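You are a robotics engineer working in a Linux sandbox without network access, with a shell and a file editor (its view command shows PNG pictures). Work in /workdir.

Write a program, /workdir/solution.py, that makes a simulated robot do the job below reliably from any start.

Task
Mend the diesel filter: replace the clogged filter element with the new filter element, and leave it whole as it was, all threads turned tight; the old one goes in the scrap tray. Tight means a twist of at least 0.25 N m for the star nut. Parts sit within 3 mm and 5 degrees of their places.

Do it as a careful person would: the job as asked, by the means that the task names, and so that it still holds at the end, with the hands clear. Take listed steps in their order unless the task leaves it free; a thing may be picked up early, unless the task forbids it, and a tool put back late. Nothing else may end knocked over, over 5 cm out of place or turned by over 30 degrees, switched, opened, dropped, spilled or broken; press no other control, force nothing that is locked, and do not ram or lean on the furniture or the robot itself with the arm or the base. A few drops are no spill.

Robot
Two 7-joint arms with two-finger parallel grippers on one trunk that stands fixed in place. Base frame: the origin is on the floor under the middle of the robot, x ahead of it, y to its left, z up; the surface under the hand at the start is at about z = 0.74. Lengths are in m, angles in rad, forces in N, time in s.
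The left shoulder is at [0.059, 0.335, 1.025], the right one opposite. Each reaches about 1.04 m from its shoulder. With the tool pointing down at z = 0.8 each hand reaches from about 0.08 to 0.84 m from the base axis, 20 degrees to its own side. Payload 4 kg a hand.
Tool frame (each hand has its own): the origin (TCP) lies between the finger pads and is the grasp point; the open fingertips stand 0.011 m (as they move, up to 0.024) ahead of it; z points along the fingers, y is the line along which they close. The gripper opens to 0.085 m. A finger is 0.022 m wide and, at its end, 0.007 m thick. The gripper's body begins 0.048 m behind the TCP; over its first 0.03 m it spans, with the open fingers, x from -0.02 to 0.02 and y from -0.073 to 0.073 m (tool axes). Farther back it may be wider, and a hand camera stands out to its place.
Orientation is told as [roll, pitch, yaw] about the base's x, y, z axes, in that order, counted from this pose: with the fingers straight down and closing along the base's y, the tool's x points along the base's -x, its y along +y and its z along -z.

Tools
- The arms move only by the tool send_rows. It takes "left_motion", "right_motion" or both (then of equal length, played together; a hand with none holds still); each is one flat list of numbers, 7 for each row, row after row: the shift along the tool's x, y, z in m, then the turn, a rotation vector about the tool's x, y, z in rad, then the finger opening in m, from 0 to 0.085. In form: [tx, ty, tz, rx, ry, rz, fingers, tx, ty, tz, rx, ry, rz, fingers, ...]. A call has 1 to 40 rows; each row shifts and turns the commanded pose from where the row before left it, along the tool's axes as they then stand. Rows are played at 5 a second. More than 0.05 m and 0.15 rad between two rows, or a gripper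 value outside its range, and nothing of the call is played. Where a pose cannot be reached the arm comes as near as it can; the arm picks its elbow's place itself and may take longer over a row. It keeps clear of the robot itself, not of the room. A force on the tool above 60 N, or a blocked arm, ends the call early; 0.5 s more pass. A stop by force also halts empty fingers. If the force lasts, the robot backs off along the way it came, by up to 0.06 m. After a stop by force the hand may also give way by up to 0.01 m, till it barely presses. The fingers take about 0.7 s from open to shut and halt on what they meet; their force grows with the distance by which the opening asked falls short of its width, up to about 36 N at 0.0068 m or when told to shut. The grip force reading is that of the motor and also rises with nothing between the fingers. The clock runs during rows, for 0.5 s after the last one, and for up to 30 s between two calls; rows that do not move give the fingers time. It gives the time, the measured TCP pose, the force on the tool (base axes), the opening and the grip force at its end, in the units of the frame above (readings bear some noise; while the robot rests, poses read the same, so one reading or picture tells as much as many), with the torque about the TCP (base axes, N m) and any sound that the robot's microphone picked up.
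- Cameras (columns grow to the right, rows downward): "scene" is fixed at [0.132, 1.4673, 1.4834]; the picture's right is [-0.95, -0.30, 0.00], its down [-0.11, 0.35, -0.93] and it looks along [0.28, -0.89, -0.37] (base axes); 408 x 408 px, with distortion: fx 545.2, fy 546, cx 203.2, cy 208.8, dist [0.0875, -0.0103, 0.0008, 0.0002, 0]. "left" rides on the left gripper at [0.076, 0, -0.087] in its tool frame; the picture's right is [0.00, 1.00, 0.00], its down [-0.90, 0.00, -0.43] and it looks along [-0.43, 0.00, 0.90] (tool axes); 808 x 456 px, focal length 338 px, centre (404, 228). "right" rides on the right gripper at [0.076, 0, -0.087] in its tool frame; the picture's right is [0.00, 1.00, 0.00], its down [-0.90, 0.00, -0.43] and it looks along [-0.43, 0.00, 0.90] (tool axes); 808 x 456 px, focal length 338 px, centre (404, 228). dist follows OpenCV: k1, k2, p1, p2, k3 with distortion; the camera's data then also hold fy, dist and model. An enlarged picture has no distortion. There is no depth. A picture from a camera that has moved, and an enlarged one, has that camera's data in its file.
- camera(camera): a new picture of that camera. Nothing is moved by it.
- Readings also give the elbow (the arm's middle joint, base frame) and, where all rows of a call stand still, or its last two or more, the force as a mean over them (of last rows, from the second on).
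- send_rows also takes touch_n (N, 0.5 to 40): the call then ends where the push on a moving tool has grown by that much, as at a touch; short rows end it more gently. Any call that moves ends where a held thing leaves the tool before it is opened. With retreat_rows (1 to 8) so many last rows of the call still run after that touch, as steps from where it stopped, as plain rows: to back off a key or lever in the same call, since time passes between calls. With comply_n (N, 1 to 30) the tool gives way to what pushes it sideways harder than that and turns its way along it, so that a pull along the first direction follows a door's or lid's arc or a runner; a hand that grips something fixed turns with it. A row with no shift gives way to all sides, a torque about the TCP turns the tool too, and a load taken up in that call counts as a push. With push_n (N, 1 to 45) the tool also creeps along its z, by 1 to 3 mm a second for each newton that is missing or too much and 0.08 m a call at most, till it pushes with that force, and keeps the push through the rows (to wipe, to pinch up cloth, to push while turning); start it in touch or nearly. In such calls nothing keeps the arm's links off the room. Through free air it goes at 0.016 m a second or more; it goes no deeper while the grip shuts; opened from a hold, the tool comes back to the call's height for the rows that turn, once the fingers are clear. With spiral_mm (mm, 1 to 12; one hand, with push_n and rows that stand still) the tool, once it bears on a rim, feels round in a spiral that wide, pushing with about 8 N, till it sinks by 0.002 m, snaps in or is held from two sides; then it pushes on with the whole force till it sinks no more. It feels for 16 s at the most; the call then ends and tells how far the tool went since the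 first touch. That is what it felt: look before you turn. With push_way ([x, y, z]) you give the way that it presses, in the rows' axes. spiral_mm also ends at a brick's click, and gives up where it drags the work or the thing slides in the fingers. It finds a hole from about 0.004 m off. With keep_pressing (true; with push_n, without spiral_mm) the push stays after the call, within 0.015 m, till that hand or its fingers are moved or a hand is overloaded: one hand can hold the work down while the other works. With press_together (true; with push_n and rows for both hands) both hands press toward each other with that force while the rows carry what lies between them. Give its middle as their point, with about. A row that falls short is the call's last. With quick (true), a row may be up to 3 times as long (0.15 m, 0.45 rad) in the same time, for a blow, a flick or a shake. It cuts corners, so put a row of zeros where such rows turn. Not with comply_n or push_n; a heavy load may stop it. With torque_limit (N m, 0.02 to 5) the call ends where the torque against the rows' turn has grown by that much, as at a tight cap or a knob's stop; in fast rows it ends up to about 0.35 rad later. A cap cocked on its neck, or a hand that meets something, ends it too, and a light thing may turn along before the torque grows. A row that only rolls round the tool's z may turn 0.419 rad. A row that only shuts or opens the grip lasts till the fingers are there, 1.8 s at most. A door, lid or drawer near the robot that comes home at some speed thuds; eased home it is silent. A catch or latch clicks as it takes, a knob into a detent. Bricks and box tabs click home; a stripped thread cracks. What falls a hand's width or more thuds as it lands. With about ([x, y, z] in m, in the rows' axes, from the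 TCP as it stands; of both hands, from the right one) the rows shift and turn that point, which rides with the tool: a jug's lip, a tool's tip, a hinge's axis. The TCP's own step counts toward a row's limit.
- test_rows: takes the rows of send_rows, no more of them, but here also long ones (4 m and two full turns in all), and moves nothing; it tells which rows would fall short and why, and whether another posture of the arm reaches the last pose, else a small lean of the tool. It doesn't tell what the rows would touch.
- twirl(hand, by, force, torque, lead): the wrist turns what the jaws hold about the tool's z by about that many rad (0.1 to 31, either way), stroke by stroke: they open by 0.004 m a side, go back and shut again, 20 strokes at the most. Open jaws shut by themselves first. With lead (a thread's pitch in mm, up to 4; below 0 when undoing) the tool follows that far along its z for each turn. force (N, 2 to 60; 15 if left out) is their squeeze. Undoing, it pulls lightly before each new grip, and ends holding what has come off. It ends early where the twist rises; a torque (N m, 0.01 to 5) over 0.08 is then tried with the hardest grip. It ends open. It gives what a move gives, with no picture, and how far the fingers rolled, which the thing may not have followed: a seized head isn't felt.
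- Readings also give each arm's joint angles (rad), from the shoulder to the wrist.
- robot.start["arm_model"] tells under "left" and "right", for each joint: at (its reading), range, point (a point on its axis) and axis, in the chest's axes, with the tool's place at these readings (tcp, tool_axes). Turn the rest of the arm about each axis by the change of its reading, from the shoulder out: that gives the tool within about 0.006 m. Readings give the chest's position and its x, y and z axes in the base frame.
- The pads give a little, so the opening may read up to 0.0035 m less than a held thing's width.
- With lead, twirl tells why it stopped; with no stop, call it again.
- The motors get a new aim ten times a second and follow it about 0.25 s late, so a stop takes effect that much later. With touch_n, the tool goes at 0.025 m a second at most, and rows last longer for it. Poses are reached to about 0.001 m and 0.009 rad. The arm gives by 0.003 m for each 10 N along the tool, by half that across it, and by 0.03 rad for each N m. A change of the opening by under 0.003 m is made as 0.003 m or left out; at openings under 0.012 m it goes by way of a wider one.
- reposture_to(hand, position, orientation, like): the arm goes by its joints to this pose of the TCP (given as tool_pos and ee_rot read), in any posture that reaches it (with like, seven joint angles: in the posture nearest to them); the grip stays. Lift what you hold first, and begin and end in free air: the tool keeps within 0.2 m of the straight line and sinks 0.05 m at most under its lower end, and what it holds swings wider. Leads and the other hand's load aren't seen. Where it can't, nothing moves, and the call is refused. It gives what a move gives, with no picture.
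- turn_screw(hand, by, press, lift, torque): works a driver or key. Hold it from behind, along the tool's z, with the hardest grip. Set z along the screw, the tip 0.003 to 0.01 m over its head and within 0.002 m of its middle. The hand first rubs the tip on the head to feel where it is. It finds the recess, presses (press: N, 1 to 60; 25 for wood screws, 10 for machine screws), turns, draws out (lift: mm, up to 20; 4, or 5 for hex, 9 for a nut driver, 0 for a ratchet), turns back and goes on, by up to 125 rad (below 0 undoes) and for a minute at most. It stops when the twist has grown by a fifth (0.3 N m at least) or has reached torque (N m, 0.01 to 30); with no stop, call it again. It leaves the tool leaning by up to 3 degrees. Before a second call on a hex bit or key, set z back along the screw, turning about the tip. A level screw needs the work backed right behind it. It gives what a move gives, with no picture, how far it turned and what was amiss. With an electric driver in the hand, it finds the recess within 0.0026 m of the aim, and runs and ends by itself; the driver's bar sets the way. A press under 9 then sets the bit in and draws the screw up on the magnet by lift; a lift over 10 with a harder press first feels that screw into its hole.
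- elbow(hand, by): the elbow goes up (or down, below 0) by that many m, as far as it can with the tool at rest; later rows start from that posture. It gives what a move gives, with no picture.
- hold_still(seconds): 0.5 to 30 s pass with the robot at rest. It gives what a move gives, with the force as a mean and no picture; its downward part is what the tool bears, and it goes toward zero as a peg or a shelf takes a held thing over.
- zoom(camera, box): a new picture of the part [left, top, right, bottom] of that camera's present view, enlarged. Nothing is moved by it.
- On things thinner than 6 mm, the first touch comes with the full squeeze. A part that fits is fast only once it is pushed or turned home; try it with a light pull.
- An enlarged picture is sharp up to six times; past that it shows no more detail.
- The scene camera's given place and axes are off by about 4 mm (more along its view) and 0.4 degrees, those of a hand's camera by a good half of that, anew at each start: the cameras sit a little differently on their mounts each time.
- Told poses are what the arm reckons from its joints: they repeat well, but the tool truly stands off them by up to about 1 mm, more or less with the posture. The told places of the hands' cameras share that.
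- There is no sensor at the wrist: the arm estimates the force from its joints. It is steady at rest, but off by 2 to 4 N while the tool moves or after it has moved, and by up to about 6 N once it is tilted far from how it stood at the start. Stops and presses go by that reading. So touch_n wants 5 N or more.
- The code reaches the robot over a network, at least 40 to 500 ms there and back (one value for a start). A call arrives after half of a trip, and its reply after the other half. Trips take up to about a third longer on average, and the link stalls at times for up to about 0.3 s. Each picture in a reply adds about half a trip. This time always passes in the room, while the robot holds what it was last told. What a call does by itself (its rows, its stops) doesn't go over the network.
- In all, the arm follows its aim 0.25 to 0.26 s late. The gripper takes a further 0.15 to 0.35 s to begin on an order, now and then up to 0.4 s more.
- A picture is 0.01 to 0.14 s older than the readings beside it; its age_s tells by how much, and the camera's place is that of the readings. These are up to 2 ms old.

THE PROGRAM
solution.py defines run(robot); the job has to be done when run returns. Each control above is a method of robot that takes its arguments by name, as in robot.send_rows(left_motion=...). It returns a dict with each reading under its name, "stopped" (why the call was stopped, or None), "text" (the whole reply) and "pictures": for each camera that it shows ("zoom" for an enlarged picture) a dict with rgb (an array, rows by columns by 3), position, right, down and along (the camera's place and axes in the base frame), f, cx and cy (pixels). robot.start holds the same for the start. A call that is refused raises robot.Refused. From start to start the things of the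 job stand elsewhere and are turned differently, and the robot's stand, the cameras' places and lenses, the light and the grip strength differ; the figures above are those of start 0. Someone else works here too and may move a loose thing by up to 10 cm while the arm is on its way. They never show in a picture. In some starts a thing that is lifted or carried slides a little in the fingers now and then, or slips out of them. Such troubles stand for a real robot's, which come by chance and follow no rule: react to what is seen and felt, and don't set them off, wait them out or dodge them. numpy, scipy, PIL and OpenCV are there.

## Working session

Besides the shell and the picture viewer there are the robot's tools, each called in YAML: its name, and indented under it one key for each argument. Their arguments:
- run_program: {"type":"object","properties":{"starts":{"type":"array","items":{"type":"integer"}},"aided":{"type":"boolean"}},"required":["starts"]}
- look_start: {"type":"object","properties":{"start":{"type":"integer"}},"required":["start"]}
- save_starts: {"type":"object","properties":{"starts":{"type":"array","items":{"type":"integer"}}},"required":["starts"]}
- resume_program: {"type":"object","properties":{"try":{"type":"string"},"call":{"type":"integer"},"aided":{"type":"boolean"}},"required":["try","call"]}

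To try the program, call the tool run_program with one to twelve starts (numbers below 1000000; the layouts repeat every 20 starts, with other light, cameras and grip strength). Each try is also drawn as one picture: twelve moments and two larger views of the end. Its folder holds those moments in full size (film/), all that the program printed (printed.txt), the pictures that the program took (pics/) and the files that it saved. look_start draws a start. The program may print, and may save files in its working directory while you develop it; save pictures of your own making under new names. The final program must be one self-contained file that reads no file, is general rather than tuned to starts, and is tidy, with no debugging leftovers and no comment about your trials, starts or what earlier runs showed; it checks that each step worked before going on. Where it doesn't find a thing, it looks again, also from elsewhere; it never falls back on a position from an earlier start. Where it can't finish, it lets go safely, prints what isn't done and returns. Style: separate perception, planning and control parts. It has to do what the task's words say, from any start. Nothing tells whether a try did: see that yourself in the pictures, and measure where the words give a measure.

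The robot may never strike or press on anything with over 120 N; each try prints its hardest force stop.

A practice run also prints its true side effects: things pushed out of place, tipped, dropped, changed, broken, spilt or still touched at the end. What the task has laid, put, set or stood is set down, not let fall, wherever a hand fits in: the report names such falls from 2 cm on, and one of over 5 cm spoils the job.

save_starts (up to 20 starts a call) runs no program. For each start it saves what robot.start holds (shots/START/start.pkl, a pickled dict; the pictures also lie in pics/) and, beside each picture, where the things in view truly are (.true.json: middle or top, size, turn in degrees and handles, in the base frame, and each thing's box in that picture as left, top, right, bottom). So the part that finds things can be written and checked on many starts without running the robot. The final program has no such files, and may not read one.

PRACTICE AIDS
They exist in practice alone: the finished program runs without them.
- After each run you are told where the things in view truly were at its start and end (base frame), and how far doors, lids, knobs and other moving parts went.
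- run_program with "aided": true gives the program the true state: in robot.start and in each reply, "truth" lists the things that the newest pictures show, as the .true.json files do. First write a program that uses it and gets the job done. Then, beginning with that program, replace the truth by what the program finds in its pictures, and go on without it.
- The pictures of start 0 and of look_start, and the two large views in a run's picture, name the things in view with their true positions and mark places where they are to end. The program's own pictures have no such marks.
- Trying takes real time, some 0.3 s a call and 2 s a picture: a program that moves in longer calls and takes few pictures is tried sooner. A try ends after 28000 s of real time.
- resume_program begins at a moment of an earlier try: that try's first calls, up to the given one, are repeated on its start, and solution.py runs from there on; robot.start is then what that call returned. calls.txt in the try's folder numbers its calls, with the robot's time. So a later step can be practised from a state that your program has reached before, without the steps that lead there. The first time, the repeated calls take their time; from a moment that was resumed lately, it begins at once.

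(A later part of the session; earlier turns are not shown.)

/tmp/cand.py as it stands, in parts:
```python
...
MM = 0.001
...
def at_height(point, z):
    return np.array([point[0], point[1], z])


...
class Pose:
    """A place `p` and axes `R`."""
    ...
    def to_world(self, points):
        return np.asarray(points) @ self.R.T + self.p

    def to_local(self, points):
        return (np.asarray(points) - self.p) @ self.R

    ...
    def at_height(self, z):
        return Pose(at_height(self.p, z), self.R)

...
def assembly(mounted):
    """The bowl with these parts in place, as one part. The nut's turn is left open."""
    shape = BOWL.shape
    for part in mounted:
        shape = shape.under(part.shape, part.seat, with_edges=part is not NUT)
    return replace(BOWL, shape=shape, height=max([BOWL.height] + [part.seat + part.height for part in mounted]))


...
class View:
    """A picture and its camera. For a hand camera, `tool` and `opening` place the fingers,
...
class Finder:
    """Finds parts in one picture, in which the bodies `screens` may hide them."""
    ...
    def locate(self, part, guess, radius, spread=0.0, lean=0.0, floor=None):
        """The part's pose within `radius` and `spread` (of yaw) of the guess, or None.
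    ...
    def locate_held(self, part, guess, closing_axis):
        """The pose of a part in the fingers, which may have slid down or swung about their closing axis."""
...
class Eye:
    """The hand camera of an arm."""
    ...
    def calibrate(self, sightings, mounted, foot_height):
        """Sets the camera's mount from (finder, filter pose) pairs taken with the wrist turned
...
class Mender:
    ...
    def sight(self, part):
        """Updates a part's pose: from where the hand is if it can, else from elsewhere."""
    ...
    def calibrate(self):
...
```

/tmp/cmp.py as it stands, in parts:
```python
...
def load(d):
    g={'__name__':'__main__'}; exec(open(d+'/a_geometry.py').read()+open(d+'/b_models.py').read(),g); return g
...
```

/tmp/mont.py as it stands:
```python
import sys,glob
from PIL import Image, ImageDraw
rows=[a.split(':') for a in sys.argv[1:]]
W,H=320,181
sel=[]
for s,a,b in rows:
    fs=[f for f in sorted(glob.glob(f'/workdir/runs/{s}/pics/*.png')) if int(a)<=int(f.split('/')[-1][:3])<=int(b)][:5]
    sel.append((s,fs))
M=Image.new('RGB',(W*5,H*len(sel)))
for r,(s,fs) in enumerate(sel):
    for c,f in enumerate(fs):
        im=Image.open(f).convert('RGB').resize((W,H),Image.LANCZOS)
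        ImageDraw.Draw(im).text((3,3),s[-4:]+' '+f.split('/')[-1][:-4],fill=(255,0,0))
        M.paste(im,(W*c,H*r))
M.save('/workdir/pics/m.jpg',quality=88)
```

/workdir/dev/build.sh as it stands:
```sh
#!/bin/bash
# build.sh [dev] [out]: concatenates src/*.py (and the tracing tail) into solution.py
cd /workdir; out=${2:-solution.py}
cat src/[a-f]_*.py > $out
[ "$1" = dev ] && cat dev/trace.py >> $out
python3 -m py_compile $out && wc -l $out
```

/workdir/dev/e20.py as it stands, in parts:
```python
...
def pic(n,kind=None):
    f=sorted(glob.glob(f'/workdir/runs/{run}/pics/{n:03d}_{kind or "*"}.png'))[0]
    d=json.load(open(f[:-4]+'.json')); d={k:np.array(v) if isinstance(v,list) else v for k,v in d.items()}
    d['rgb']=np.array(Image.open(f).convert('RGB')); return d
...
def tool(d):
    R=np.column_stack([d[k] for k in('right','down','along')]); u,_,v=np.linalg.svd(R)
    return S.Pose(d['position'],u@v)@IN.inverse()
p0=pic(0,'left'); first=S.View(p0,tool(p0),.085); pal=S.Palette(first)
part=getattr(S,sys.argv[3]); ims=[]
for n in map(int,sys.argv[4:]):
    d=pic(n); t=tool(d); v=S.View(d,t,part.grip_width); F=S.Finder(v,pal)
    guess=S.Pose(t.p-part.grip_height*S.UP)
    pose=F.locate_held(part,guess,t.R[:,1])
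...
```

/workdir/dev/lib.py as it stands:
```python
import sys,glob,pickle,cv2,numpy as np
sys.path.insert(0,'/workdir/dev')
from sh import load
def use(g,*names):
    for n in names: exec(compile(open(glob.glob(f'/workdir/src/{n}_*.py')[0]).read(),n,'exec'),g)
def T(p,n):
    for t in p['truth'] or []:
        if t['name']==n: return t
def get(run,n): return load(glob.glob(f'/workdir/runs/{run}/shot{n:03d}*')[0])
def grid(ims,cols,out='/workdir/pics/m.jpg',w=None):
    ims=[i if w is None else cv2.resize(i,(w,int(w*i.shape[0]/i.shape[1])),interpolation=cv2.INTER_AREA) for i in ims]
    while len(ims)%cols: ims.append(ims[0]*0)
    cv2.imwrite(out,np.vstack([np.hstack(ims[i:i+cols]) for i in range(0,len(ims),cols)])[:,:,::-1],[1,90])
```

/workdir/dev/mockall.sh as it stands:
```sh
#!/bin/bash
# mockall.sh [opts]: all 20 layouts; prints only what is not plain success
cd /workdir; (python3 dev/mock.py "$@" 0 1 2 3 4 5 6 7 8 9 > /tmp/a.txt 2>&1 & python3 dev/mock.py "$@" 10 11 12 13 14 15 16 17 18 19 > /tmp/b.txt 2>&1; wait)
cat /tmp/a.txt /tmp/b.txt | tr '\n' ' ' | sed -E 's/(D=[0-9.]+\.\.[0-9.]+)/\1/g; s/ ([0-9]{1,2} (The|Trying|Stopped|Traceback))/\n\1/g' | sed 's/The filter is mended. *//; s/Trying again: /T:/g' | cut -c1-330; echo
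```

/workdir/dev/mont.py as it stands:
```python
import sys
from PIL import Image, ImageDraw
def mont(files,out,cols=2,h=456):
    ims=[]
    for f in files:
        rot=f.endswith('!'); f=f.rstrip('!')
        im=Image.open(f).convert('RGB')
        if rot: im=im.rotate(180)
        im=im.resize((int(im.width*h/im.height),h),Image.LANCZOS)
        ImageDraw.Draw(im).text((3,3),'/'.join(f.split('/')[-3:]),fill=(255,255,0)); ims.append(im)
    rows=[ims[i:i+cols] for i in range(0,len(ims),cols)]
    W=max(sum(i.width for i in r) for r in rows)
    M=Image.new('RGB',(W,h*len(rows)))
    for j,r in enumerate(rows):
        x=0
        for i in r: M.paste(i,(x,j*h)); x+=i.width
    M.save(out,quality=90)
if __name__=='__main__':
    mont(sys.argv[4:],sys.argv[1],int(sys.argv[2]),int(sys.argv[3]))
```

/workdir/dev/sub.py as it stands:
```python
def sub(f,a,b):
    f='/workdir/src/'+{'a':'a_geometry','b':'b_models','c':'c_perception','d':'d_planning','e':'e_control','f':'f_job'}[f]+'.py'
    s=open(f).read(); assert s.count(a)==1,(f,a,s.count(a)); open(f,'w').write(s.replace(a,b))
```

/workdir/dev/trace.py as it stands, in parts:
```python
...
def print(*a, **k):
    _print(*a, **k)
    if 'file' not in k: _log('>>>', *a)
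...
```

View /workdir/pics/m.jpg

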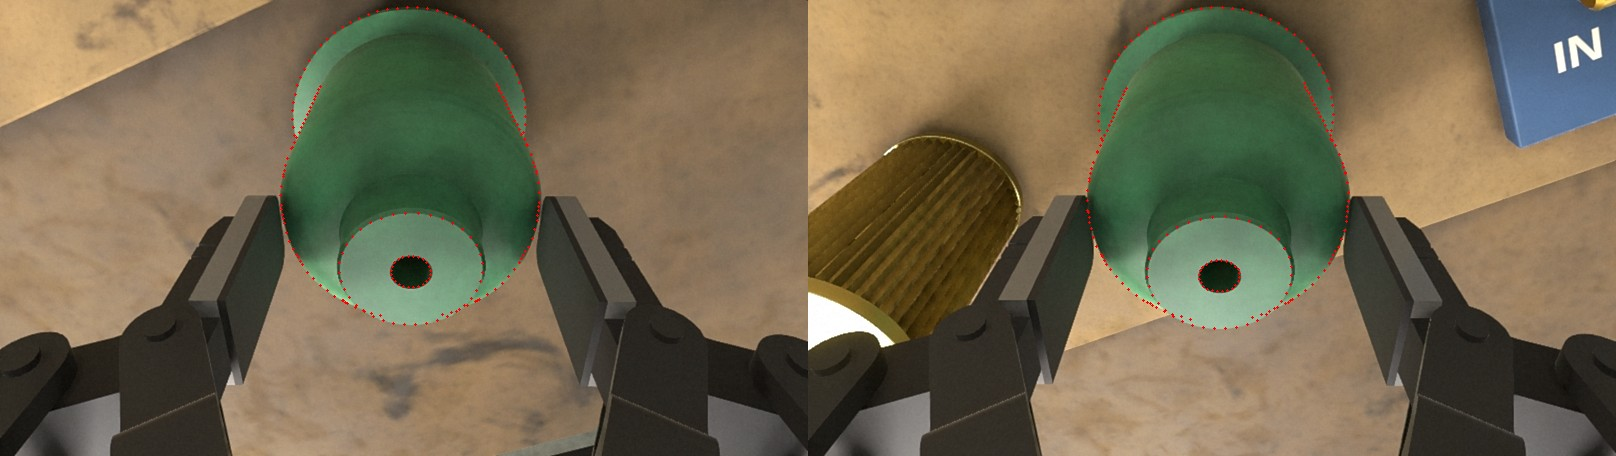

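```bash
cd /workdir; python3 - <<'E'
s=open('dev/e20.py').read()
s=s.replace("part=getattr(S,sys.argv[3]); ims=[]","""def calibrate():
    names=[f.split('/')[-1] for f in sorted(glob.glob(f'/workdir/runs/{run}/pics/*_zoom.png'))][:3]
    mounted=[S.OLD_ELEMENT,S.PLATE,S.DOME,S.NUT]; whole=S.assembly(mounted); sight=[]
    for name in names:
        d=pic(int(name[:3])); t=tool(d); F=S.Finder(S.View(d,t,.085),pal)
        sight.append((F,F.locate(whole,S.Pose(S.at_height(t.p,S.BOARD_TOP)),.06,S.TURN)))
    eye=S.Eye.__new__(S.Eye); eye.palette=pal; eye.first=first
    print('filter',eye.calibrate(sight,mounted,S.BOARD_TOP).p.round(4),'mount',(eye.mount*1000).round(1)); return eye.mount
mount=calibrate()
part=getattr(S,sys.argv[3]); ims=[]""").replace("S.View(d,t,part.grip_width)","S.View(d,t,part.grip_width,mount)")
open('dev/e20.py','w').write(s)
E
python3 dev/e20.py /tmp/cand.py 039_start5032 DOME 102 110 217;  python3 dev/e20.py /tmp/cand.py 039_start5032 NUT 241 | tail -1; python3 - <<'E'
import json,glob,numpy as np
for f in sorted(glob.glob('/workdir/runs/039_start5032/pics/*.json')):
    n=int(f.split('/')[-1][:3])
    if 236<=n<=314 or 92<=n<=115:
        d=json.load(open(f)); R=np.column_stack([d[k] for k in('right','down','along')])
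        IN=np.column_stack([[0,1,0],[-.9018,0,-.4322],[-.4322,0,.9018]]); T=R@IN.T
        print(n,(np.array(d['position'])-T@[.076,0,-.087]).round(4),T[:,2].round(3),round(np.arctan2(-T[0,1],T[1,1]),2))
E
```

```text
filter [0.6355 0.0211 0.7522] mount [ -1.2  -2.5   2.6   3.3   4.  -18.6]
102 tcp [0.4831 0.1514 0.8202] tool z [ 0.006 -0.001 -1.   ] yaw 2.73 foot in tool [ 2.6 -0.3 80.9] lean 0.0 axis in tool [ 0.006 -0.001 -1.   ] merit 105.0
110 tcp [0.6235 0.2016 0.8314] tool z [-0.001 -0.005 -1.   ] yaw 2.72 foot in tool [ 3.  -0.7 79.7] lean 0.0 axis in tool [ 0.001  0.005 -1.   ] merit 72.6
217 tcp [0.6336 0.021  0.9932] tool z [ 0.002 -0.001 -1.   ] yaw 2.65 foot in tool [ 1.7 -0.2 54.4] lean 0.0 axis in tool [ 0.002  0.    -1.   ] merit 44.2
241 tcp [0.6325 0.0224 0.9622] tool z [ 0.     0.013 -1.   ] yaw -1.56 None
92 [0.6339 0.0221 0.9734] [ 0.001 -0.005 -1.   ] 2.64
95 [0.6329 0.0215 0.8754] [ 0.001 -0.004 -1.   ] 2.64
102 [0.4831 0.1514 0.8202] [ 0.006 -0.002 -1.   ] 2.73
107 [0.5997 0.042  1.0787] [-0.001 -0.006 -1.   ] 2.65
110 [0.6235 0.2016 0.8314] [-0.001 -0.005 -1.   ] 2.72
115 [0.6235 0.2036 0.8914] [-0.009 -0.007 -1.   ] 2.72
236 [0.5028 0.0221 0.7682] [ 0.003  0.008 -1.   ] -1.95
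241 [0.6325 0.0224 0.9623] [ 0.     0.013 -1.   ] -1.56
244 [0.6339 0.0165 0.941 ] [ 0.     0.006 -1.   ] -1.56
252 [0.6342 0.0236 0.9735] [-0.01   0.012 -1.   ] -0.93
255 [0.6309 0.0227 0.941 ] [-0.006  0.016 -1.   ] -1.26
262 [0.6306 0.023  0.974 ] [-0.008  0.013 -1.   ] -1.26
265 [0.6307 0.0233 0.9404] [-0.008  0.013 -1.   ] -1.25
272 [0.631  0.0226 0.9741] [-0.007  0.01  -1.   ] -1.25
275 [0.6313 0.0229 0.9391] [-0.007  0.01  -1.   ] -1.23
282 [0.6306 0.0222 0.9741] [-0.002  0.016 -1.   ] -1.23
285 [0.6306 0.0229 0.9375] [-0.003  0.015 -1.   ] -1.22
291 [0.6314 0.0222 0.9738] [-0.008  0.013 -1.   ] -1.21
295 [0.631  0.0231 0.9369] [-0.008  0.013 -1.   ] -1.19
301 [0.631  0.0217 0.9738] [-0.009  0.013 -1.   ] -1.19
304 [0.6315 0.0224 0.9359] [-0.009  0.012 -1.   ] -1.18
311 [0.631  0.022  0.9744] [-0.001  0.014 -1.   ] -1.18
314 [0.6309 0.0228 0.9355] [-0.003  0.015 -1.   ] -1.15
```

```bash
cd /workdir/dev; cat > /tmp/ed.py <<'E'
from sub import sub
sub('c', "for slide in np.arange(0, part.clearance + MM, 5 * MM)]", "for slide in np.arange(0, part.clearance + 6 * MM, 5 * MM)]")
E
PYTHONPATH=. python3 /tmp/ed.py; cd ..; dev/build.sh plain /tmp/cand2.py; cat dev/e4.py | head -40; ls runs | grep -c . ; ls -d runs/03[4-7]* | wc -l; ls runs/037_start79 | head -20
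```

```text
1974 /tmp/cand2.py
# replay of the looks at held parts, with the guess as logged and with it 7 mm too high
from e1 import *
def job(run):
    pal=palette(run); out=[]; L=open(f'/workdir/runs/{run}/log.txt').read().split('\n'); n=None
    for l in L:
        m=re.match(r'\d+ (zoom|camera) #(\d+) (\S+)',l)
        if m: n=int(m[2])
        m=re.match(r' +locate_held (.+?) [\d.]+s (?:NONE near (\S+) (\S+) (\S+)|(\S+) (\S+) (\S+) yaw (\S+) .* moved (\S+) (\S+) (\S+))',l)
        if not m: continue
        P=NM[m[1]]; g=np.array([float(x) for x in m.groups()[1:4]]) if m[2] else np.array([float(x) for x in m.groups()[4:7]])-np.array([float(x) for x in m.groups()[8:]])*1e-3
        p=get(run,n); t=truth(p['truth']); F=Finder(mk(p,p['mount']),pal)
        if P not in t: continue
        R=[F.locate_held(P,Pose.upright(g+dz*UP,np.radians(float(m[8] or 0))),p['R'][:,1]) for dz in (0,P.clearance-.003)]
        out.append((P.name,f'{run}:{n}',[None if q is None else (q.p-t[P][0].p)*1e3 for q in R]))
    return out
if __name__=='__main__':
    runs=sorted(r for r in os.listdir('/workdir/runs') if r[:3] in sys.argv[1].split(','))
    with mp.Pool(2) as pool: R=sum(pool.map(job,runs,1),[])
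    for name in NM:
        X=[r for r in R if r[0]==name]
        for k in (0,1):
            E=np.array([r[2][k] for r in X if r[2][k] is not None])
            if len(E): print(name,f'{len(E)}/{len(X)} rms',np.sqrt((E**2).mean(0)).round(1),'max',abs(E).max(0).round(1),end=' | ' if k==0 else '\n')
210
44
calls.txt
film
film.png
log.txt
pics
printed.txt
shot001_calibrate.pkl
shot002_calibrate.pkl
shot003_calibrate.pkl
shot004_free_spots.pkl
shot005_glance.pkl
shot006_glance.pkl
shot007_glance.pkl
shot008_glance.pkl
shot009_glance.pkl
shot010_glance.pkl
shot011_glance.pkl
shot012_glance.pkl
shot013_glance.pkl
shot014_sight_held.pkl
```

```bash
cd /workdir/dev; head -12 e1.py ds.py | cut -c1-200; (time python3 e4.py 034,037) 2>&1 | tail -12
```

```text
==> e1.py <==
# replay of the close looks of full runs: margins of detection per part
from ds import *
import re,sys,multiprocessing as mp
NM={P.name:P for P in (TRAY,BOWL,OLD_ELEMENT,NEW_ELEMENT,PLATE,DOME,NUT)}
def palette(run):
    p=start(int(run.split('start')[1])); v=mk(p); pal=Palette(v); pal.adapt(v,Pose(at_height(truth(p['truth'])[DOME][0].p,.74)+[.07,0,0])); return pal
def looks(run):
    L=open(f'/workdir/runs/{run}/log.txt').read().split('\n'); out=[]; cur=None
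    for l in L:
        m=re.match(r'\d+ (zoom|camera) #(\d+) (\S+)',l)
        if m: cur=(int(m[2]),m[3]); continue
        m=re.match(r' +locate (.+?) [\d.]+s (NONE near )?(\S+) (\S+) (\S+)',l)

==> ds.py <==
# dataset helpers: truth poses of parts in stored shots, calibrated mounts
from lib import *
import os,json
use(globals(),'a','b','c')
TN={'filter dome':DOME,'star nut':NUT,'diesel filter bowl':BOWL,'pressure plate':PLATE,'clogged filter element':OLD_ELEMENT,'new filter element':NEW_ELEMENT,'filter job board':BOARD,'filter scrap':TRA
def truth(ts):
    out={}
    for t in ts or []:
        P=TN.get(t['name'])
        if P is None: continue
        yaw=np.radians(t['yaw']+(90 if P in(BOWL,BOARD,TRAY) else 0))
        out[P]=(Pose.upright(np.array(t['top'])-[0,0,.004] if P is TRAY else at_height(t['centre'],t['foot_top_z'][0]),yaw),t.get('tilt',0))
clogged element 20/20 rms [0.9 0.8 0.5] max [2.1 1.3 1.1] | clogged element 20/20 rms [1.3 0.9 0.6] max [3.7 2.2 1.1]
new element 19/19 rms [1.  0.9 0.5] max [2.  1.5 1. ] | new element 19/19 rms [1.  0.9 0.5] max [2.  1.5 1. ]
pressure plate 41/41 rms [1.2 0.8 1.1] max [3.4 1.8 4.4] | pressure plate 41/41 rms [1.1 0.9 1.4] max [3.  2.4 5.5]
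dome 37/37 rms [1.  0.9 0.4] max [1.9 1.7 0.9] | dome 37/37 rms [1.  0.9 0.4] max [1.9 1.7 0.9]
star nut 37/37 rms [0.8 1.1 0.5] max [1.9 2.2 1.2] | star nut 37/37 rms [0.8 1.1 0.5] max [1.9 2.2 1.2]

real	1m38.922s
user	2m53.021s
sys	0m1.519s
```

```bash
cd /workdir/dev; sed -i 's/part.clearance + 6 \* MM, 5 \* MM/part.clearance + MM, 5 * MM/' ../src/c_perception.py; python3 e4.py 034,037 2>&1 | tail -5; sed -i 's/np.arange(0, part.clearance + MM, 5 \* MM)/np.arange(0, part.clearance + 6 * MM, 5 * MM)/' ../src/c_perception.py; cd ..; sed -i 's/guess=S.Pose(t.p-part.grip_height\*S.UP)/guess=S.Pose(t.p-(part.grip_height-.0016)*S.UP)/' dev/e20.py; for f in /tmp/cand.py /tmp/cand2.py; do python3 dev/e20.py $f 039_start5032 DOME 102 110 | tail -2 | cut -c1-130; done
```

```text
clogged element 20/20 rms [0.9 0.8 0.5] max [2.1 1.3 1.1] | clogged element 20/20 rms [1.3 0.9 0.6] max [3.7 2.2 1.1]
new element 19/19 rms [1.  0.9 0.5] max [2.  1.5 1. ] | new element 19/19 rms [1.  0.9 0.5] max [2.  1.5 1. ]
pressure plate 41/41 rms [1.2 0.8 1.1] max [3.4 1.8 4.4] | pressure plate 41/41 rms [1.1 0.9 1.4] max [3.  2.4 5.5]
dome 37/37 rms [1.  0.9 0.4] max [1.9 1.7 0.9] | dome 37/37 rms [1.  0.9 0.4] max [1.9 1.7 0.9]
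star nut 37/37 rms [0.8 1.1 0.5] max [1.9 2.2 1.2] | star nut 37/37 rms [0.8 1.1 0.5] max [1.9 2.2 1.2]
102 tcp [0.4831 0.1514 0.8202] tool z [ 0.006 -0.001 -1.   ] yaw 2.73 foot in tool [ 2.6 -0.3 80.9] lean 0.0 axis in tool [ 0.006 
110 tcp [0.6235 0.2016 0.8314] tool z [-0.001 -0.005 -1.   ] yaw 2.72 foot in tool [ 3.  -0.7 79.7] lean 0.0 axis in tool [ 0.001 
102 tcp [0.4831 0.1514 0.8202] tool z [ 0.006 -0.001 -1.   ] yaw 2.73 foot in tool [ 2.6 -0.3 80.9] lean 0.0 axis in tool [ 0.006 
110 tcp [0.6235 0.2016 0.8314] tool z [-0.001 -0.005 -1.   ] yaw 2.72 foot in tool [ 3.  -0.7 79.7] lean 0.0 axis in tool [ 0.001 
```

```bash
cd /workdir; cat > /tmp/e21.py <<'E'
import time
src=open('/workdir/dev/e20.py').read().split("part=getattr")[0]
exec(src)
part=S.DOME; d=pic(102); t=tool(d); F=S.Finder(S.View(d,t,part.grip_width,mount),pal); rng=np.random.default_rng(0)
for dz in (56,55,54,53,52):
    out=[]
    for k in range(6):
        g=S.Pose(t.to_world([rng.normal(0,.001),0,dz*1e-3])); t0=time.process_time()
        p=F.locate_held(part,g,t.R[:,1]); out.append(('None' if p is None else f'{t.to_local(p.p)[2]*1e3:.0f}/{p.lean:.2f}')+f'({time.process_time()-t0:.1f}s)')
    print(dz,*out)
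E
for f in /tmp/cand.py /tmp/cand2.py; do python3 /tmp/e21.py $f 039_start5032 > /tmp/o_$(basename $f).txt & done; wait; cat /tmp/o_cand.py.txt /tmp/o_cand2.py.txt
```

```text
filter [0.6355 0.0211 0.7522] mount [ -1.2  -2.5   2.6   3.3   4.  -18.6]
56 81/0.00(0.4s) 81/0.00(0.3s) 80/0.01(0.2s) 81/0.00(0.3s) 81/0.00(0.3s) 81/0.00(0.2s)
55 81/0.00(0.7s) 80/0.02(0.2s) 81/0.00(0.7s) 81/0.00(0.8s) 81/0.00(0.7s) 81/0.00(0.7s)
54 81/0.00(0.8s) 81/0.00(0.8s) 81/0.00(0.7s) 81/0.00(0.8s) 81/0.00(0.7s) 81/0.00(0.7s)
53 None(1.7s) None(1.8s) 81/0.00(0.8s) None(1.7s) 81/0.00(0.7s) 81/0.00(0.8s)
52 None(1.6s) 81/0.00(0.7s) 81/0.00(0.7s) 81/0.00(0.7s) 81/0.00(0.8s) 81/0.00(0.7s)
filter [0.6355 0.0211 0.7522] mount [ -1.2  -2.5   2.6   3.3   4.  -18.6]
56 81/0.00(0.5s) 81/0.00(0.3s) 81/0.00(0.3s) 81/0.00(0.3s) 81/0.00(0.3s) 81/0.00(0.3s)
55 81/0.00(0.3s) 81/0.00(0.3s) 81/0.00(0.3s) 81/0.00(0.3s) 81/0.00(0.3s) 81/0.00(0.3s)
54 81/0.00(0.3s) 81/0.00(0.3s) 81/0.00(0.3s) 81/0.00(0.3s) 81/0.00(0.3s) 81/0.00(0.3s)
53 81/0.00(0.3s) 81/0.00(0.4s) 81/0.00(0.4s) 81/0.00(0.4s) 81/0.00(0.3s) 81/0.00(0.4s)
52 81/0.00(0.4s) 81/0.00(0.4s) 81/0.00(0.3s) 81/0.00(0.3s) 81/0.00(0.3s) 81/0.00(0.3s)
```

```bash
cd /workdir; dev/mockall.sh 2>&1 | grep -c "ok=True"; dev/build.sh; diff solution.py dev/final_039.py; awk 'length>120' solution.py | wc -l; cp solution.py dev/final_040.py
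```

```text
20
1974 solution.py
236c236
<     fallen: object = None           # the Part that it looks and is gripped like when it doesn't stand upright
---
>     fallen: "Part" = None           # how it looks and is gripped when it doesn't stand upright
693c693
<                      for slide in np.arange(0, part.clearance + 6 * MM, 5 * MM)]
---
>                      for slide in np.arange(0, part.clearance + MM, 5 * MM)]
0
```

run_program:
  starts: [5036,5037,5038,5039,5040,5041,5042,5043,5044,5045,5046,5047]

```text
start 5036: the program ran to its end; ended at 630 s after 280 calls; force stops 0; side effects: none; picture: runs/040_start5036/film.png
truly, at the start (base frame, m): new filter element middle [0.543, 0.237, 0.792], turned 156.0 degrees; filter dome middle [0.585, 0.02, 0.863], turned -90.0 degrees; star nut middle [0.585, 0.02, 0.918], turned -90.0 degrees; filter scrap top [0.585, -0.245, 0.756], turned -90.0 degrees; scrap tray middle [0.585, -0.245, 0.767], turned -90.0 degrees; diesel filter bowl middle [0.585, 0.02, 0.834], turned -90.0 degrees
truly, at the end (base frame, m): filter dome middle [0.585, 0.021, 0.863], turned -88.0 degrees; star nut middle [0.586, 0.021, 0.918], turned 41.0 degrees; clogged filter element middle [0.578, -0.235, 0.796], turned -100.0 degrees; filter scrap top [0.585, -0.245, 0.756], turned -90.0 degrees; diesel filter bowl middle [0.585, 0.021, 0.834], turned -90.0 degrees; scrap tray middle [0.585, -0.245, 0.767], turned -90.0 degrees; filter job board middle [0.655, 0.02, 0.746], turned -90.0 degrees
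Trying again: a part slipped out of the fingers.
Trying again: the fingers met something on the way to the new element.
The filter is mended. The star nut took a twist of about 0.54 N m.

start 5037: the program ran to its end; ended at 532 s after 247 calls; force stops 0; side effects: none; picture: runs/040_start5037/film.png
truly, at the start (base frame, m): new filter element middle [0.473, 0.338, 0.792], turned -75.0 degrees; filter dome middle [0.535, 0.07, 0.863], turned -90.0 degrees; star nut middle [0.535, 0.069, 0.918], turned -90.0 degrees; filter scrap top [0.535, -0.195, 0.756], turned -90.0 degrees; diesel filter bowl middle [0.535, 0.07, 0.834], turned -90.0 degrees
truly, at the end (base frame, m): filter dome middle [0.534, 0.071, 0.863], turned -88.0 degrees; star nut middle [0.534, 0.071, 0.918], turned 5.0 degrees; clogged filter element middle [0.519, -0.186, 0.796], turned -95.0 degrees; filter scrap top [0.54, -0.195, 0.756], turned -91.0 degrees; scrap tray middle [0.54, -0.195, 0.767], turned -91.0 degrees; diesel filter bowl middle [0.534, 0.071, 0.834], turned -90.0 degrees; filter job board middle [0.605, 0.07, 0.746], turned -90.0 degrees
The filter is mended. The star nut took a twist of about 0.57 N m.

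start 5038: the program ran to its end; ended at 552 s after 253 calls; force stops 0; side effects: none; picture: runs/040_start5038/film.png
truly, at the start (base frame, m): new filter element middle [0.589, 0.23, 0.792], turned 152.0 degrees; filter dome middle [0.585, 0.07, 0.863], turned -90.0 degrees; star nut middle [0.585, 0.07, 0.918], turned -90.0 degrees; filter scrap top [0.585, -0.195, 0.756], turned -90.0 degrees; scrap tray middle [0.585, -0.195, 0.767], turned -90.0 degrees; diesel filter bowl middle [0.585, 0.07, 0.834], turned -90.0 degrees
truly, at the end (base frame, m): filter dome middle [0.586, 0.07, 0.863], turned -92.0 degrees; star nut middle [0.586, 0.071, 0.918], turned 41.0 degrees; clogged filter element middle [0.59, -0.181, 0.796], turned -105.0 degrees; filter scrap top [0.585, -0.2, 0.756], turned -90.0 degrees; scrap tray middle [0.585, -0.2, 0.767], turned -90.0 degrees; diesel filter bowl middle [0.586, 0.07, 0.834], turned -90.0 degrees; filter job board middle [0.655, 0.07, 0.746], turned -90.0 degrees
The filter is mended. The star nut took a twist of about 0.68 N m.

start 5039: the program ran to its end; ended at 564 s after 271 calls; force stops 0; side effects: none; picture: runs/040_start5039/film.png
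truly, at the start (base frame, m): new filter element middle [0.472, 0.217, 0.792], turned 71.0 degrees; filter dome middle [0.535, 0.02, 0.863], turned -90.0 degrees; star nut middle [0.535, 0.019, 0.918], turned -90.0 degrees; filter scrap top [0.535, -0.245, 0.756], turned -90.0 degrees; diesel filter bowl middle [0.535, 0.02, 0.834], turned -90.0 degrees; scrap tray middle [0.535, -0.245, 0.767], turned -90.0 degrees
truly, at the end (base frame, m): filter dome middle [0.534, 0.02, 0.863], turned -90.0 degrees; star nut middle [0.535, 0.02, 0.918], turned 34.0 degrees; clogged filter element middle [0.539, -0.236, 0.796], turned -107.0 degrees; filter scrap top [0.535, -0.245, 0.756], turned -90.0 degrees; scrap tray middle [0.535, -0.245, 0.767], turned -90.0 degrees; diesel filter bowl middle [0.535, 0.02, 0.834], turned -90.0 degrees; filter job board middle [0.605, 0.02, 0.746], turned -90.0 degrees
Trying again: the pressure plate stuck on the stud.
The filter is mended. The star nut took a twist of about 0.61 N m.

start 5040: the program ran to its end; ended at 501 s after 250 calls; force stops 0; side effects: none; picture: runs/040_start5040/film.png
truly, at the start (base frame, m): new filter element middle [0.512, 0.211, 0.792], turned 2.0 degrees; filter dome middle [0.585, 0.07, 0.863], turned -90.0 degrees; star nut middle [0.585, 0.069, 0.918], turned -90.0 degrees; filter scrap top [0.585, -0.195, 0.756], turned -90.0 degrees
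truly, at the end (base frame, m): filter dome middle [0.585, 0.07, 0.863], turned -89.0 degrees; star nut middle [0.585, 0.07, 0.918], turned 41.0 degrees; clogged filter element middle [0.566, -0.184, 0.796], turned -101.0 degrees; filter scrap top [0.592, -0.196, 0.756], turned -91.0 degrees; scrap tray middle [0.592, -0.196, 0.767], turned -91.0 degrees; diesel filter bowl middle [0.585, 0.07, 0.834], turned -90.0 degrees; filter job board middle [0.655, 0.07, 0.746], turned -90.0 degrees
The filter is mended. The star nut took a twist of about 0.55 N m.

start 5041: the program ran to its end; ended at 606 s after 246 calls; force stops 0; side effects: none; picture: runs/040_start5041/film.png
truly, at the start (base frame, m): new filter element middle [0.476, 0.278, 0.792], turned -151.0 degrees; filter dome middle [0.535, 0.02, 0.863], turned -90.0 degrees; star nut middle [0.535, 0.019, 0.918], turned -90.0 degrees; filter scrap top [0.535, -0.245, 0.756], turned -90.0 degrees; diesel filter bowl middle [0.535, 0.02, 0.834], turned -90.0 degrees; filter job board middle [0.605, 0.02, 0.746], turned -90.0 degrees
truly, at the end (base frame, m): filter dome middle [0.536, 0.02, 0.863], turned -90.0 degrees; star nut middle [0.536, 0.02, 0.918], turned -2.0 degrees; clogged filter element middle [0.539, -0.236, 0.796], turned -106.0 degrees; filter scrap top [0.535, -0.245, 0.756], turned -90.0 degrees; scrap tray middle [0.535, -0.245, 0.767], turned -90.0 degrees; diesel filter bowl middle [0.536, 0.02, 0.834], turned -90.0 degrees; filter job board middle [0.605, 0.02, 0.746], turned -90.0 degrees
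The filter is mended. The star nut took a twist of about 0.65 N m.

start 5042: the program ran to its end; ended at 499 s after 248 calls; force stops 0; side effects: none; picture: runs/040_start5042/film.png
truly, at the start (base frame, m): new filter element middle [0.466, 0.283, 0.792], turned -145.0 degrees; filter dome middle [0.535, 0.02, 0.863], turned -90.0 degrees; star nut middle [0.535, 0.02, 0.918], turned -90.0 degrees; filter scrap top [0.535, -0.245, 0.756], turned -90.0 degrees; scrap tray middle [0.535, -0.245, 0.767], turned -90.0 degrees; diesel filter bowl middle [0.535, 0.02, 0.834], turned -90.0 degrees
truly, at the end (base frame, m): filter dome middle [0.535, 0.021, 0.863], turned -90.0 degrees; star nut middle [0.536, 0.021, 0.918], turned -16.0 degrees; clogged filter element middle [0.528, -0.235, 0.796], turned -106.0 degrees; filter scrap top [0.535, -0.245, 0.756], turned -90.0 degrees; scrap tray middle [0.535, -0.245, 0.767], turned -90.0 degrees; diesel filter bowl middle [0.535, 0.021, 0.834], turned -90.0 degrees; filter job board middle [0.605, 0.02, 0.746], turned -90.0 degrees
The filter is mended. The star nut took a twist of about 0.82 N m.

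start 5043: the program ran to its end; ended at 532 s after 258 calls; force stops 0; side effects: none; picture: runs/040_start5043/film.png
truly, at the start (base frame, m): new filter element middle [0.45, 0.252, 0.792], turned -79.0 degrees; filter dome middle [0.535, 0.02, 0.863], turned -90.0 degrees; star nut middle [0.535, 0.02, 0.918], turned -90.0 degrees; filter scrap top [0.535, -0.245, 0.756], turned -90.0 degrees; scrap tray middle [0.535, -0.245, 0.767], turned -90.0 degrees; diesel filter bowl middle [0.535, 0.02, 0.834], turned -90.0 degrees
truly, at the end (base frame, m): filter dome middle [0.535, 0.021, 0.863], turned -90.0 degrees; star nut middle [0.536, 0.021, 0.918], turned -1.0 degrees; clogged filter element middle [0.538, -0.235, 0.796], turned -105.0 degrees; filter scrap top [0.535, -0.244, 0.756], turned -90.0 degrees; scrap tray middle [0.535, -0.244, 0.767], turned -90.0 degrees; diesel filter bowl middle [0.535, 0.021, 0.834], turned -90.0 degrees; filter job board middle [0.605, 0.021, 0.746], turned -90.0 degrees
The filter is mended. The star nut took a twist of about 0.60 N m.

start 5044: the program ran to its end; ended at 563 s after 250 calls; force stops 0; side effects: none; picture: runs/040_start5044/film.png
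truly, at the start (base frame, m): new filter element middle [0.58, 0.223, 0.792], turned 6.0 degrees; filter dome middle [0.635, 0.02, 0.863], turned -90.0 degrees; star nut middle [0.635, 0.019, 0.918], turned -90.0 degrees; filter scrap top [0.635, -0.245, 0.756], turned -90.0 degrees
truly, at the end (base frame, m): filter dome middle [0.632, 0.02, 0.863], turned -87.0 degrees; star nut middle [0.632, 0.02, 0.918], turned 41.0 degrees; clogged filter element middle [0.625, -0.236, 0.796], turned -107.0 degrees; filter scrap top [0.634, -0.245, 0.756], turned -90.0 degrees; diesel filter bowl middle [0.632, 0.02, 0.834], turned -91.0 degrees; scrap tray middle [0.634, -0.245, 0.767], turned -90.0 degrees; filter job board middle [0.704, 0.02, 0.746], turned -90.0 degrees
The filter is mended. The star nut took a twist of about 0.54 N m.

start 5045: the program ran to its end; ended at 507 s after 250 calls; force stops 0; side effects: none; picture: runs/040_start5045/film.png
truly, at the start (base frame, m): new filter element middle [0.449, 0.24, 0.792], turned -158.0 degrees; filter dome middle [0.535, 0.02, 0.863], turned -90.0 degrees; star nut middle [0.535, 0.02, 0.918], turned -90.0 degrees; filter scrap top [0.535, -0.245, 0.756], turned -90.0 degrees; scrap tray middle [0.535, -0.245, 0.767], turned -90.0 degrees; diesel filter bowl middle [0.535, 0.02, 0.834], turned -90.0 degrees; filter job board middle [0.605, 0.02, 0.746], turned -90.0 degrees
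truly, at the end (base frame, m): filter dome middle [0.533, 0.02, 0.863], turned -90.0 degrees; star nut middle [0.534, 0.021, 0.918], turned 34.0 degrees; clogged filter element middle [0.539, -0.236, 0.796], turned -107.0 degrees; filter scrap top [0.535, -0.245, 0.756], turned -90.0 degrees; scrap tray middle [0.535, -0.245, 0.767], turned -90.0 degrees; diesel filter bowl middle [0.533, 0.02, 0.834], turned -90.0 degrees; filter job board middle [0.604, 0.02, 0.746], turned -90.0 degrees
The filter is mended. The star nut took a twist of about 0.60 N m.

start 5046: the program ran to its end; ended at 509 s after 247 calls; force stops 0; side effects: none; picture: runs/040_start5046/film.png
truly, at the start (base frame, m): new filter element middle [0.494, 0.304, 0.792], turned -121.0 degrees; filter dome middle [0.535, 0.02, 0.863], turned -90.0 degrees; star nut middle [0.535, 0.019, 0.918], turned -90.0 degrees; filter scrap top [0.535, -0.245, 0.756], turned -90.0 degrees; diesel filter bowl middle [0.535, 0.02, 0.834], turned -90.0 degrees; scrap tray middle [0.535, -0.245, 0.767], turned -90.0 degrees; filter job board middle [0.605, 0.02, 0.746], turned -90.0 degrees
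truly, at the end (base frame, m): filter dome middle [0.535, 0.019, 0.863], turned -90.0 degrees; star nut middle [0.535, 0.019, 0.918], turned 3.0 degrees; clogged filter element middle [0.529, -0.237, 0.796], turned -107.0 degrees; filter scrap top [0.535, -0.246, 0.756], turned -90.0 degrees; scrap tray middle [0.535, -0.246, 0.767], turned -90.0 degrees; diesel filter bowl middle [0.535, 0.019, 0.834], turned -90.0 degrees; filter job board middle [0.605, 0.019, 0.746], turned -90.0 degrees
The filter is mended. The star nut took a twist of about 0.61 N m.

start 5047: the program ran to its end; ended at 528 s after 257 calls; force stops 0; side effects: none; picture: runs/040_start5047/film.png
truly, at the start (base frame, m): new filter element middle [0.609, 0.276, 0.792], turned -80.0 degrees; filter dome middle [0.635, 0.12, 0.863], turned -90.0 degrees; star nut middle [0.635, 0.119, 0.918], turned -90.0 degrees; filter scrap top [0.635, -0.145, 0.756], turned -90.0 degrees; scrap tray middle [0.635, -0.145, 0.767], turned -90.0 degrees; diesel filter bowl middle [0.635, 0.12, 0.834], turned -90.0 degrees
truly, at the end (base frame, m): filter dome middle [0.635, 0.119, 0.863], turned -92.0 degrees; star nut middle [0.635, 0.12, 0.918], turned 52.0 degrees; clogged filter element middle [0.619, -0.14, 0.796], turned -103.0 degrees; scrap tray middle [0.64, -0.146, 0.767], turned -90.0 degrees; diesel filter bowl middle [0.635, 0.119, 0.834], turned -90.0 degrees; filter job board middle [0.705, 0.12, 0.746], turned -90.0 degrees
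The filter is mended. The star nut took a twist of about 0.59 N m.
```

```bash
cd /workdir
python3 - <<'E'
from PIL import Image, ImageDraw
import glob, json, numpy as np
ends=[];inner=[]
for s in range(5036,5048):
    f=sorted(glob.glob(f'runs/040_start{s}/film/*.png'))[-1]
    im=Image.open(f).convert('RGB').crop((120,0,520,400)); ImageDraw.Draw(im).text((4,4),str(s),fill=(255,0,0)); ends.append(im)
    # last run of pictures with the dome between the fingers; the stud view comes before it
    fs=sorted(glob.glob(f'runs/040_start{s}/pics/*_zoom.png'))
    def green(f):
        a=np.array(Image.open(f).convert('RGB').resize((101,57))).astype(float)[10:50,35:66]
        return np.mean((a[...,1]>1.25*a[...,0])&(a[...,1]>1.05*a[...,2]))
    g=[green(f) for f in fs]
    k=next(i for i in range(len(fs)//2,len(fs)) if g[i]>.25)
    im=Image.open(fs[k-1]).convert('RGB').crop((154,28,654,428)).resize((400,320),Image.LANCZOS); ImageDraw.Draw(im).text((4,4),f'{s} {fs[k-1][-12:-9]}',fill=(255,0,0)); inner.append(im)
for name,ims in (('ends040',ends),('inner040',inner)):
    w,h=ims[0].size; M=Image.new('RGB',(4*w,3*h))
    for i,im in enumerate(ims): M.paste(im,(w*(i%4),h*(i//4)))
    M.save(f'pics/{name}.jpg',quality=88)
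for s in (5036,5039):
    calls=[l.split() for l in open(f'/workdir/runs/040_start{s}/calls.txt')]
    pics=[f.split('/')[-1] for f in sorted(glob.glob(f'/workdir/runs/040_start{s}/pics/*.png'))][3:]
    k=0
    for c in calls:
        if c[3] in('zoom','camera'): k+=1
        if c[3]=='hold_still': print(s,c[0],c[1],pics[k-2:k+4])
E
```

```text
5036 111 261.2 ['132_zoom.png', '135_zoom.png', '144_zoom.png', '146_left.png', '147_zoom.png', '150_zoom.png']
5036 145 341.0 ['171_zoom.png', '174_zoom.png', '182_zoom.png', '186_zoom.png', '187_left.png', '188_zoom.png']
```

View /workdir/pics/inner040.jpg

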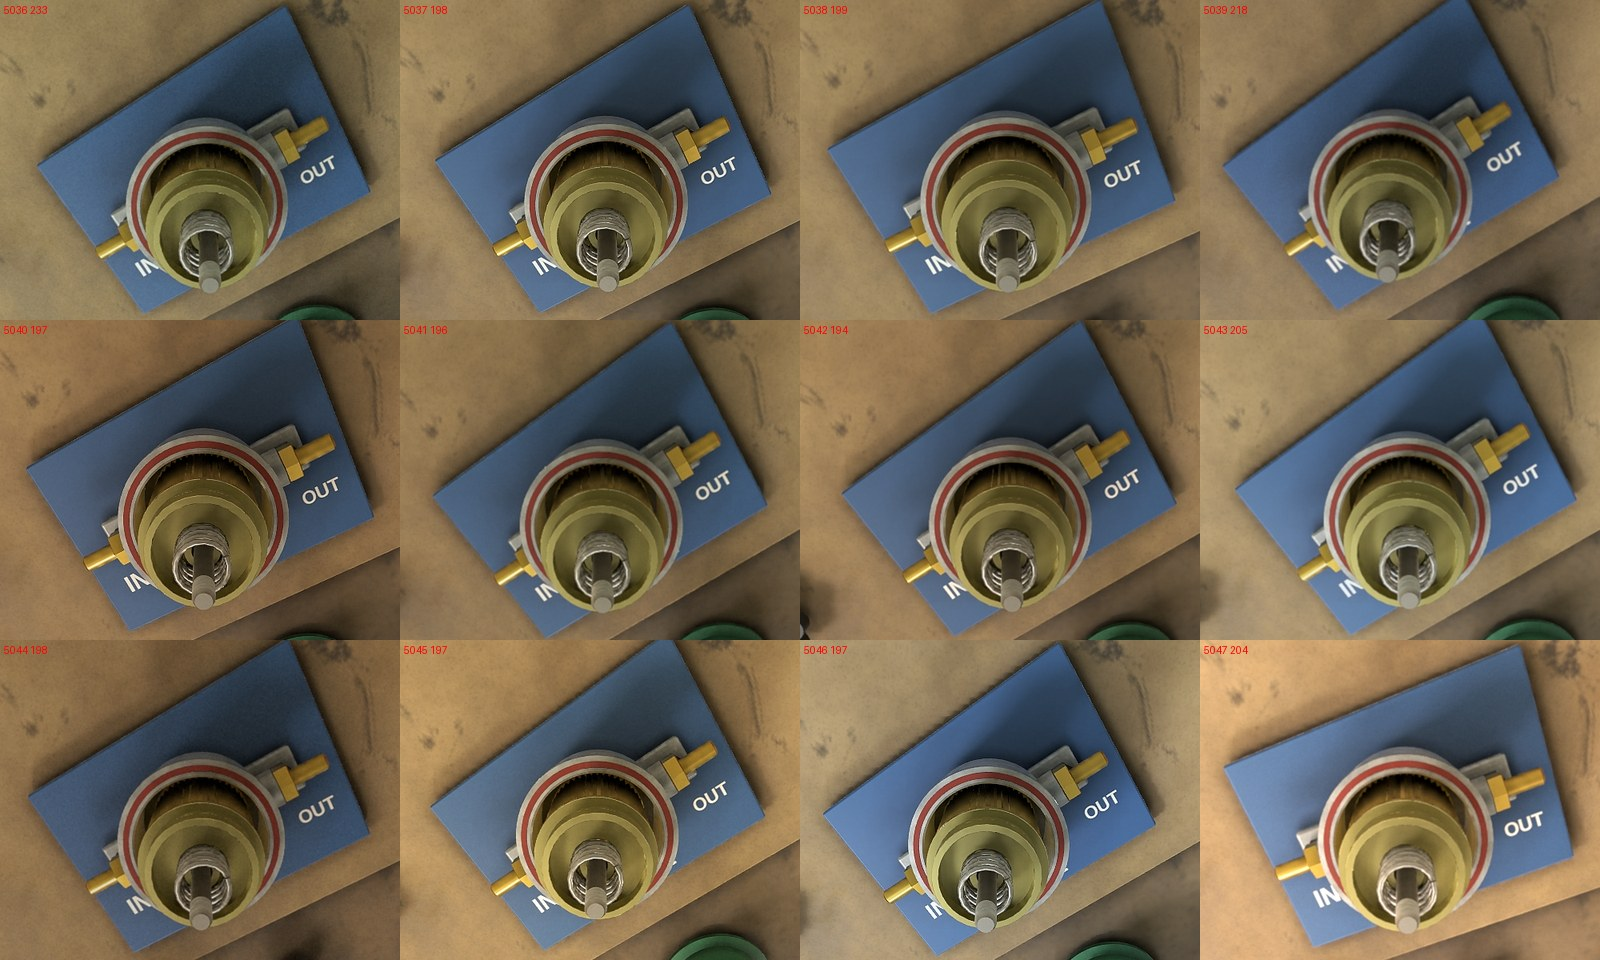

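View /workdir/pics/ends040.jpg

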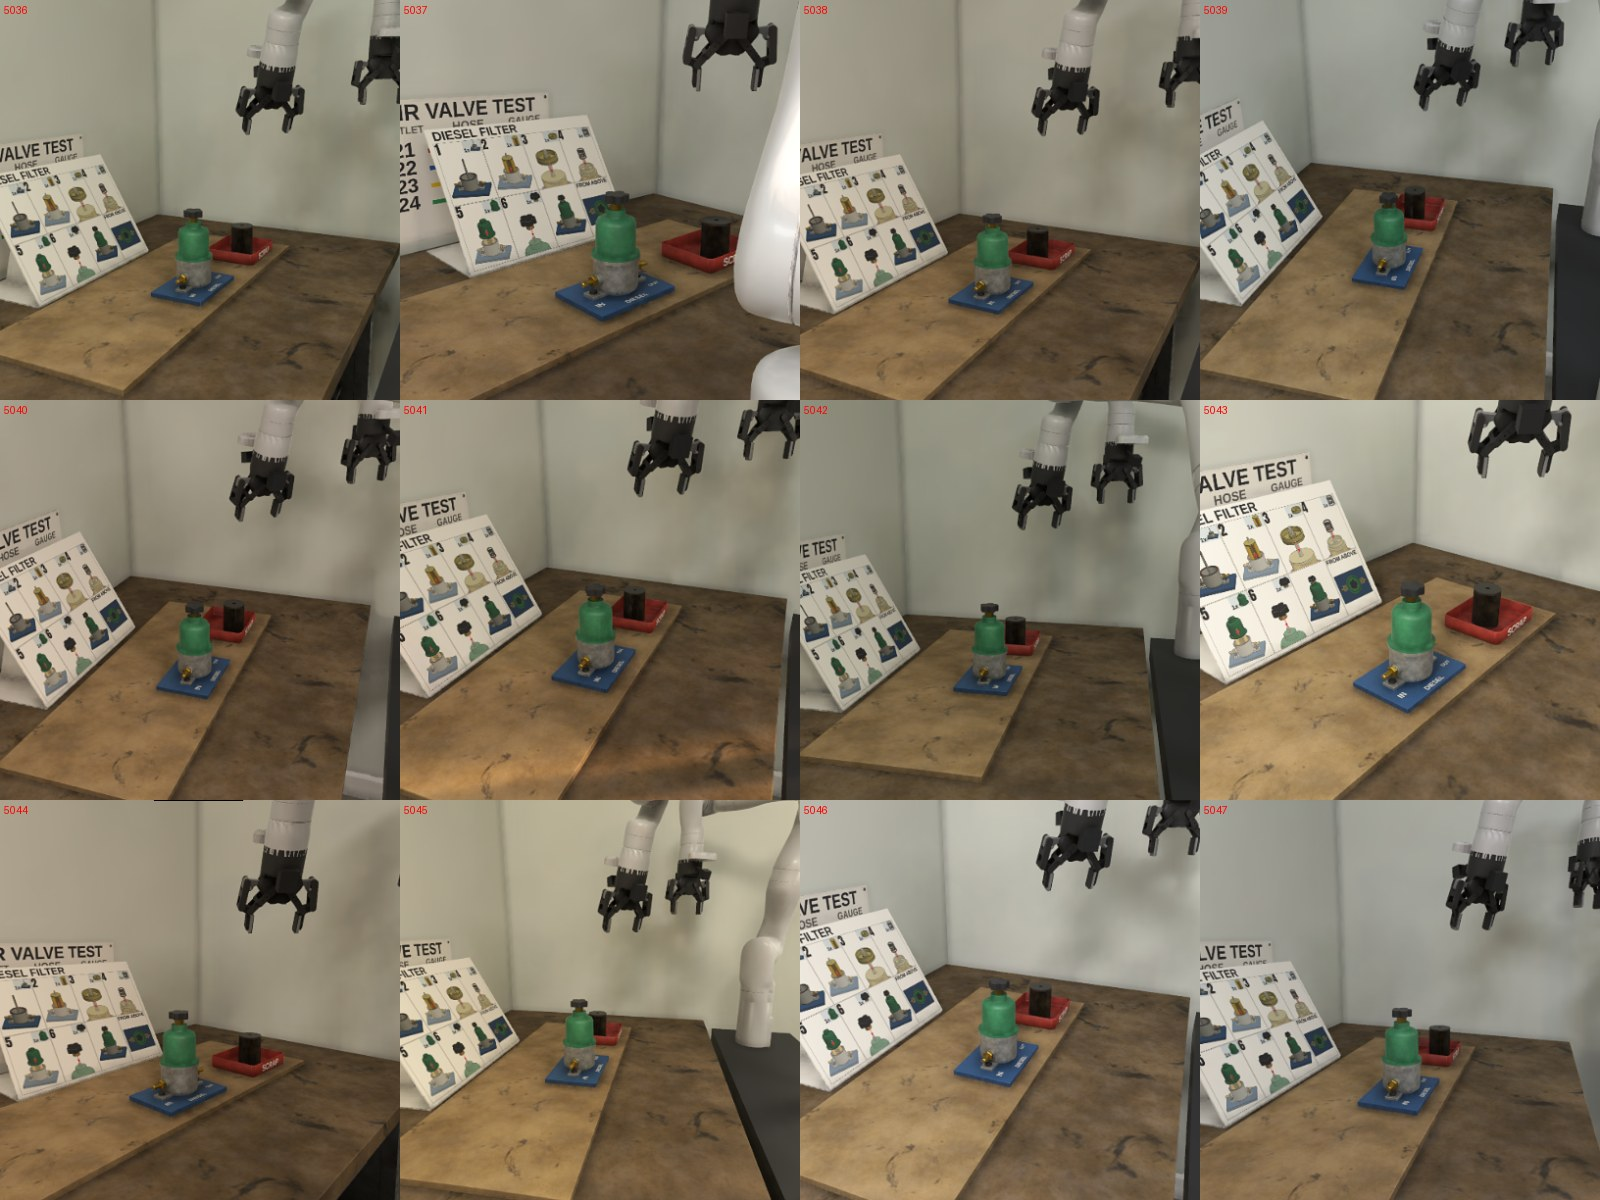

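```bash
cd /workdir; ls runs/040_start5039/pics | grep png | awk -F_ '$1>160 && $1<220' | tr '\n' ' '; python3 /tmp/mont.py 040_start5036:132:150 040_start5036:171:188 040_start5039:170:192 040_start5039:193:212; cmp solution.py runs/040_start5047/solution.py && echo same-as-tried; grep -nE "open\(|pickle|truth|import os|import json|sleep|start [0-9]" solution.py; grep -n "print(" solution.py; python3 -m pyflakes solution.py 2>&1 | head -3
```

```text
162_zoom.png 165_left.png 170_zoom.png 172_zoom.png 175_zoom.png 178_zoom.png 184_zoom.png 188_left.png 193_zoom.png 196_zoom.png 202_zoom.png 204_zoom.png 213_zoom.png 215_zoom.png 216_zoom.png 218_zoom.png same-as-tried
1370:                    print(f"Trying again: {reason}.")
1968:        print(f"The filter is mended. The star nut took a twist of about {mender.nut_twist:.2f} N m.")
1970:        print(f"Stopped: {problem}. Not done: {'; '.join(name for name, _ in steps)}.")
1974:        print(f"The hand may not be clear: {problem}.")
python3.13: No module named pyflakes
```

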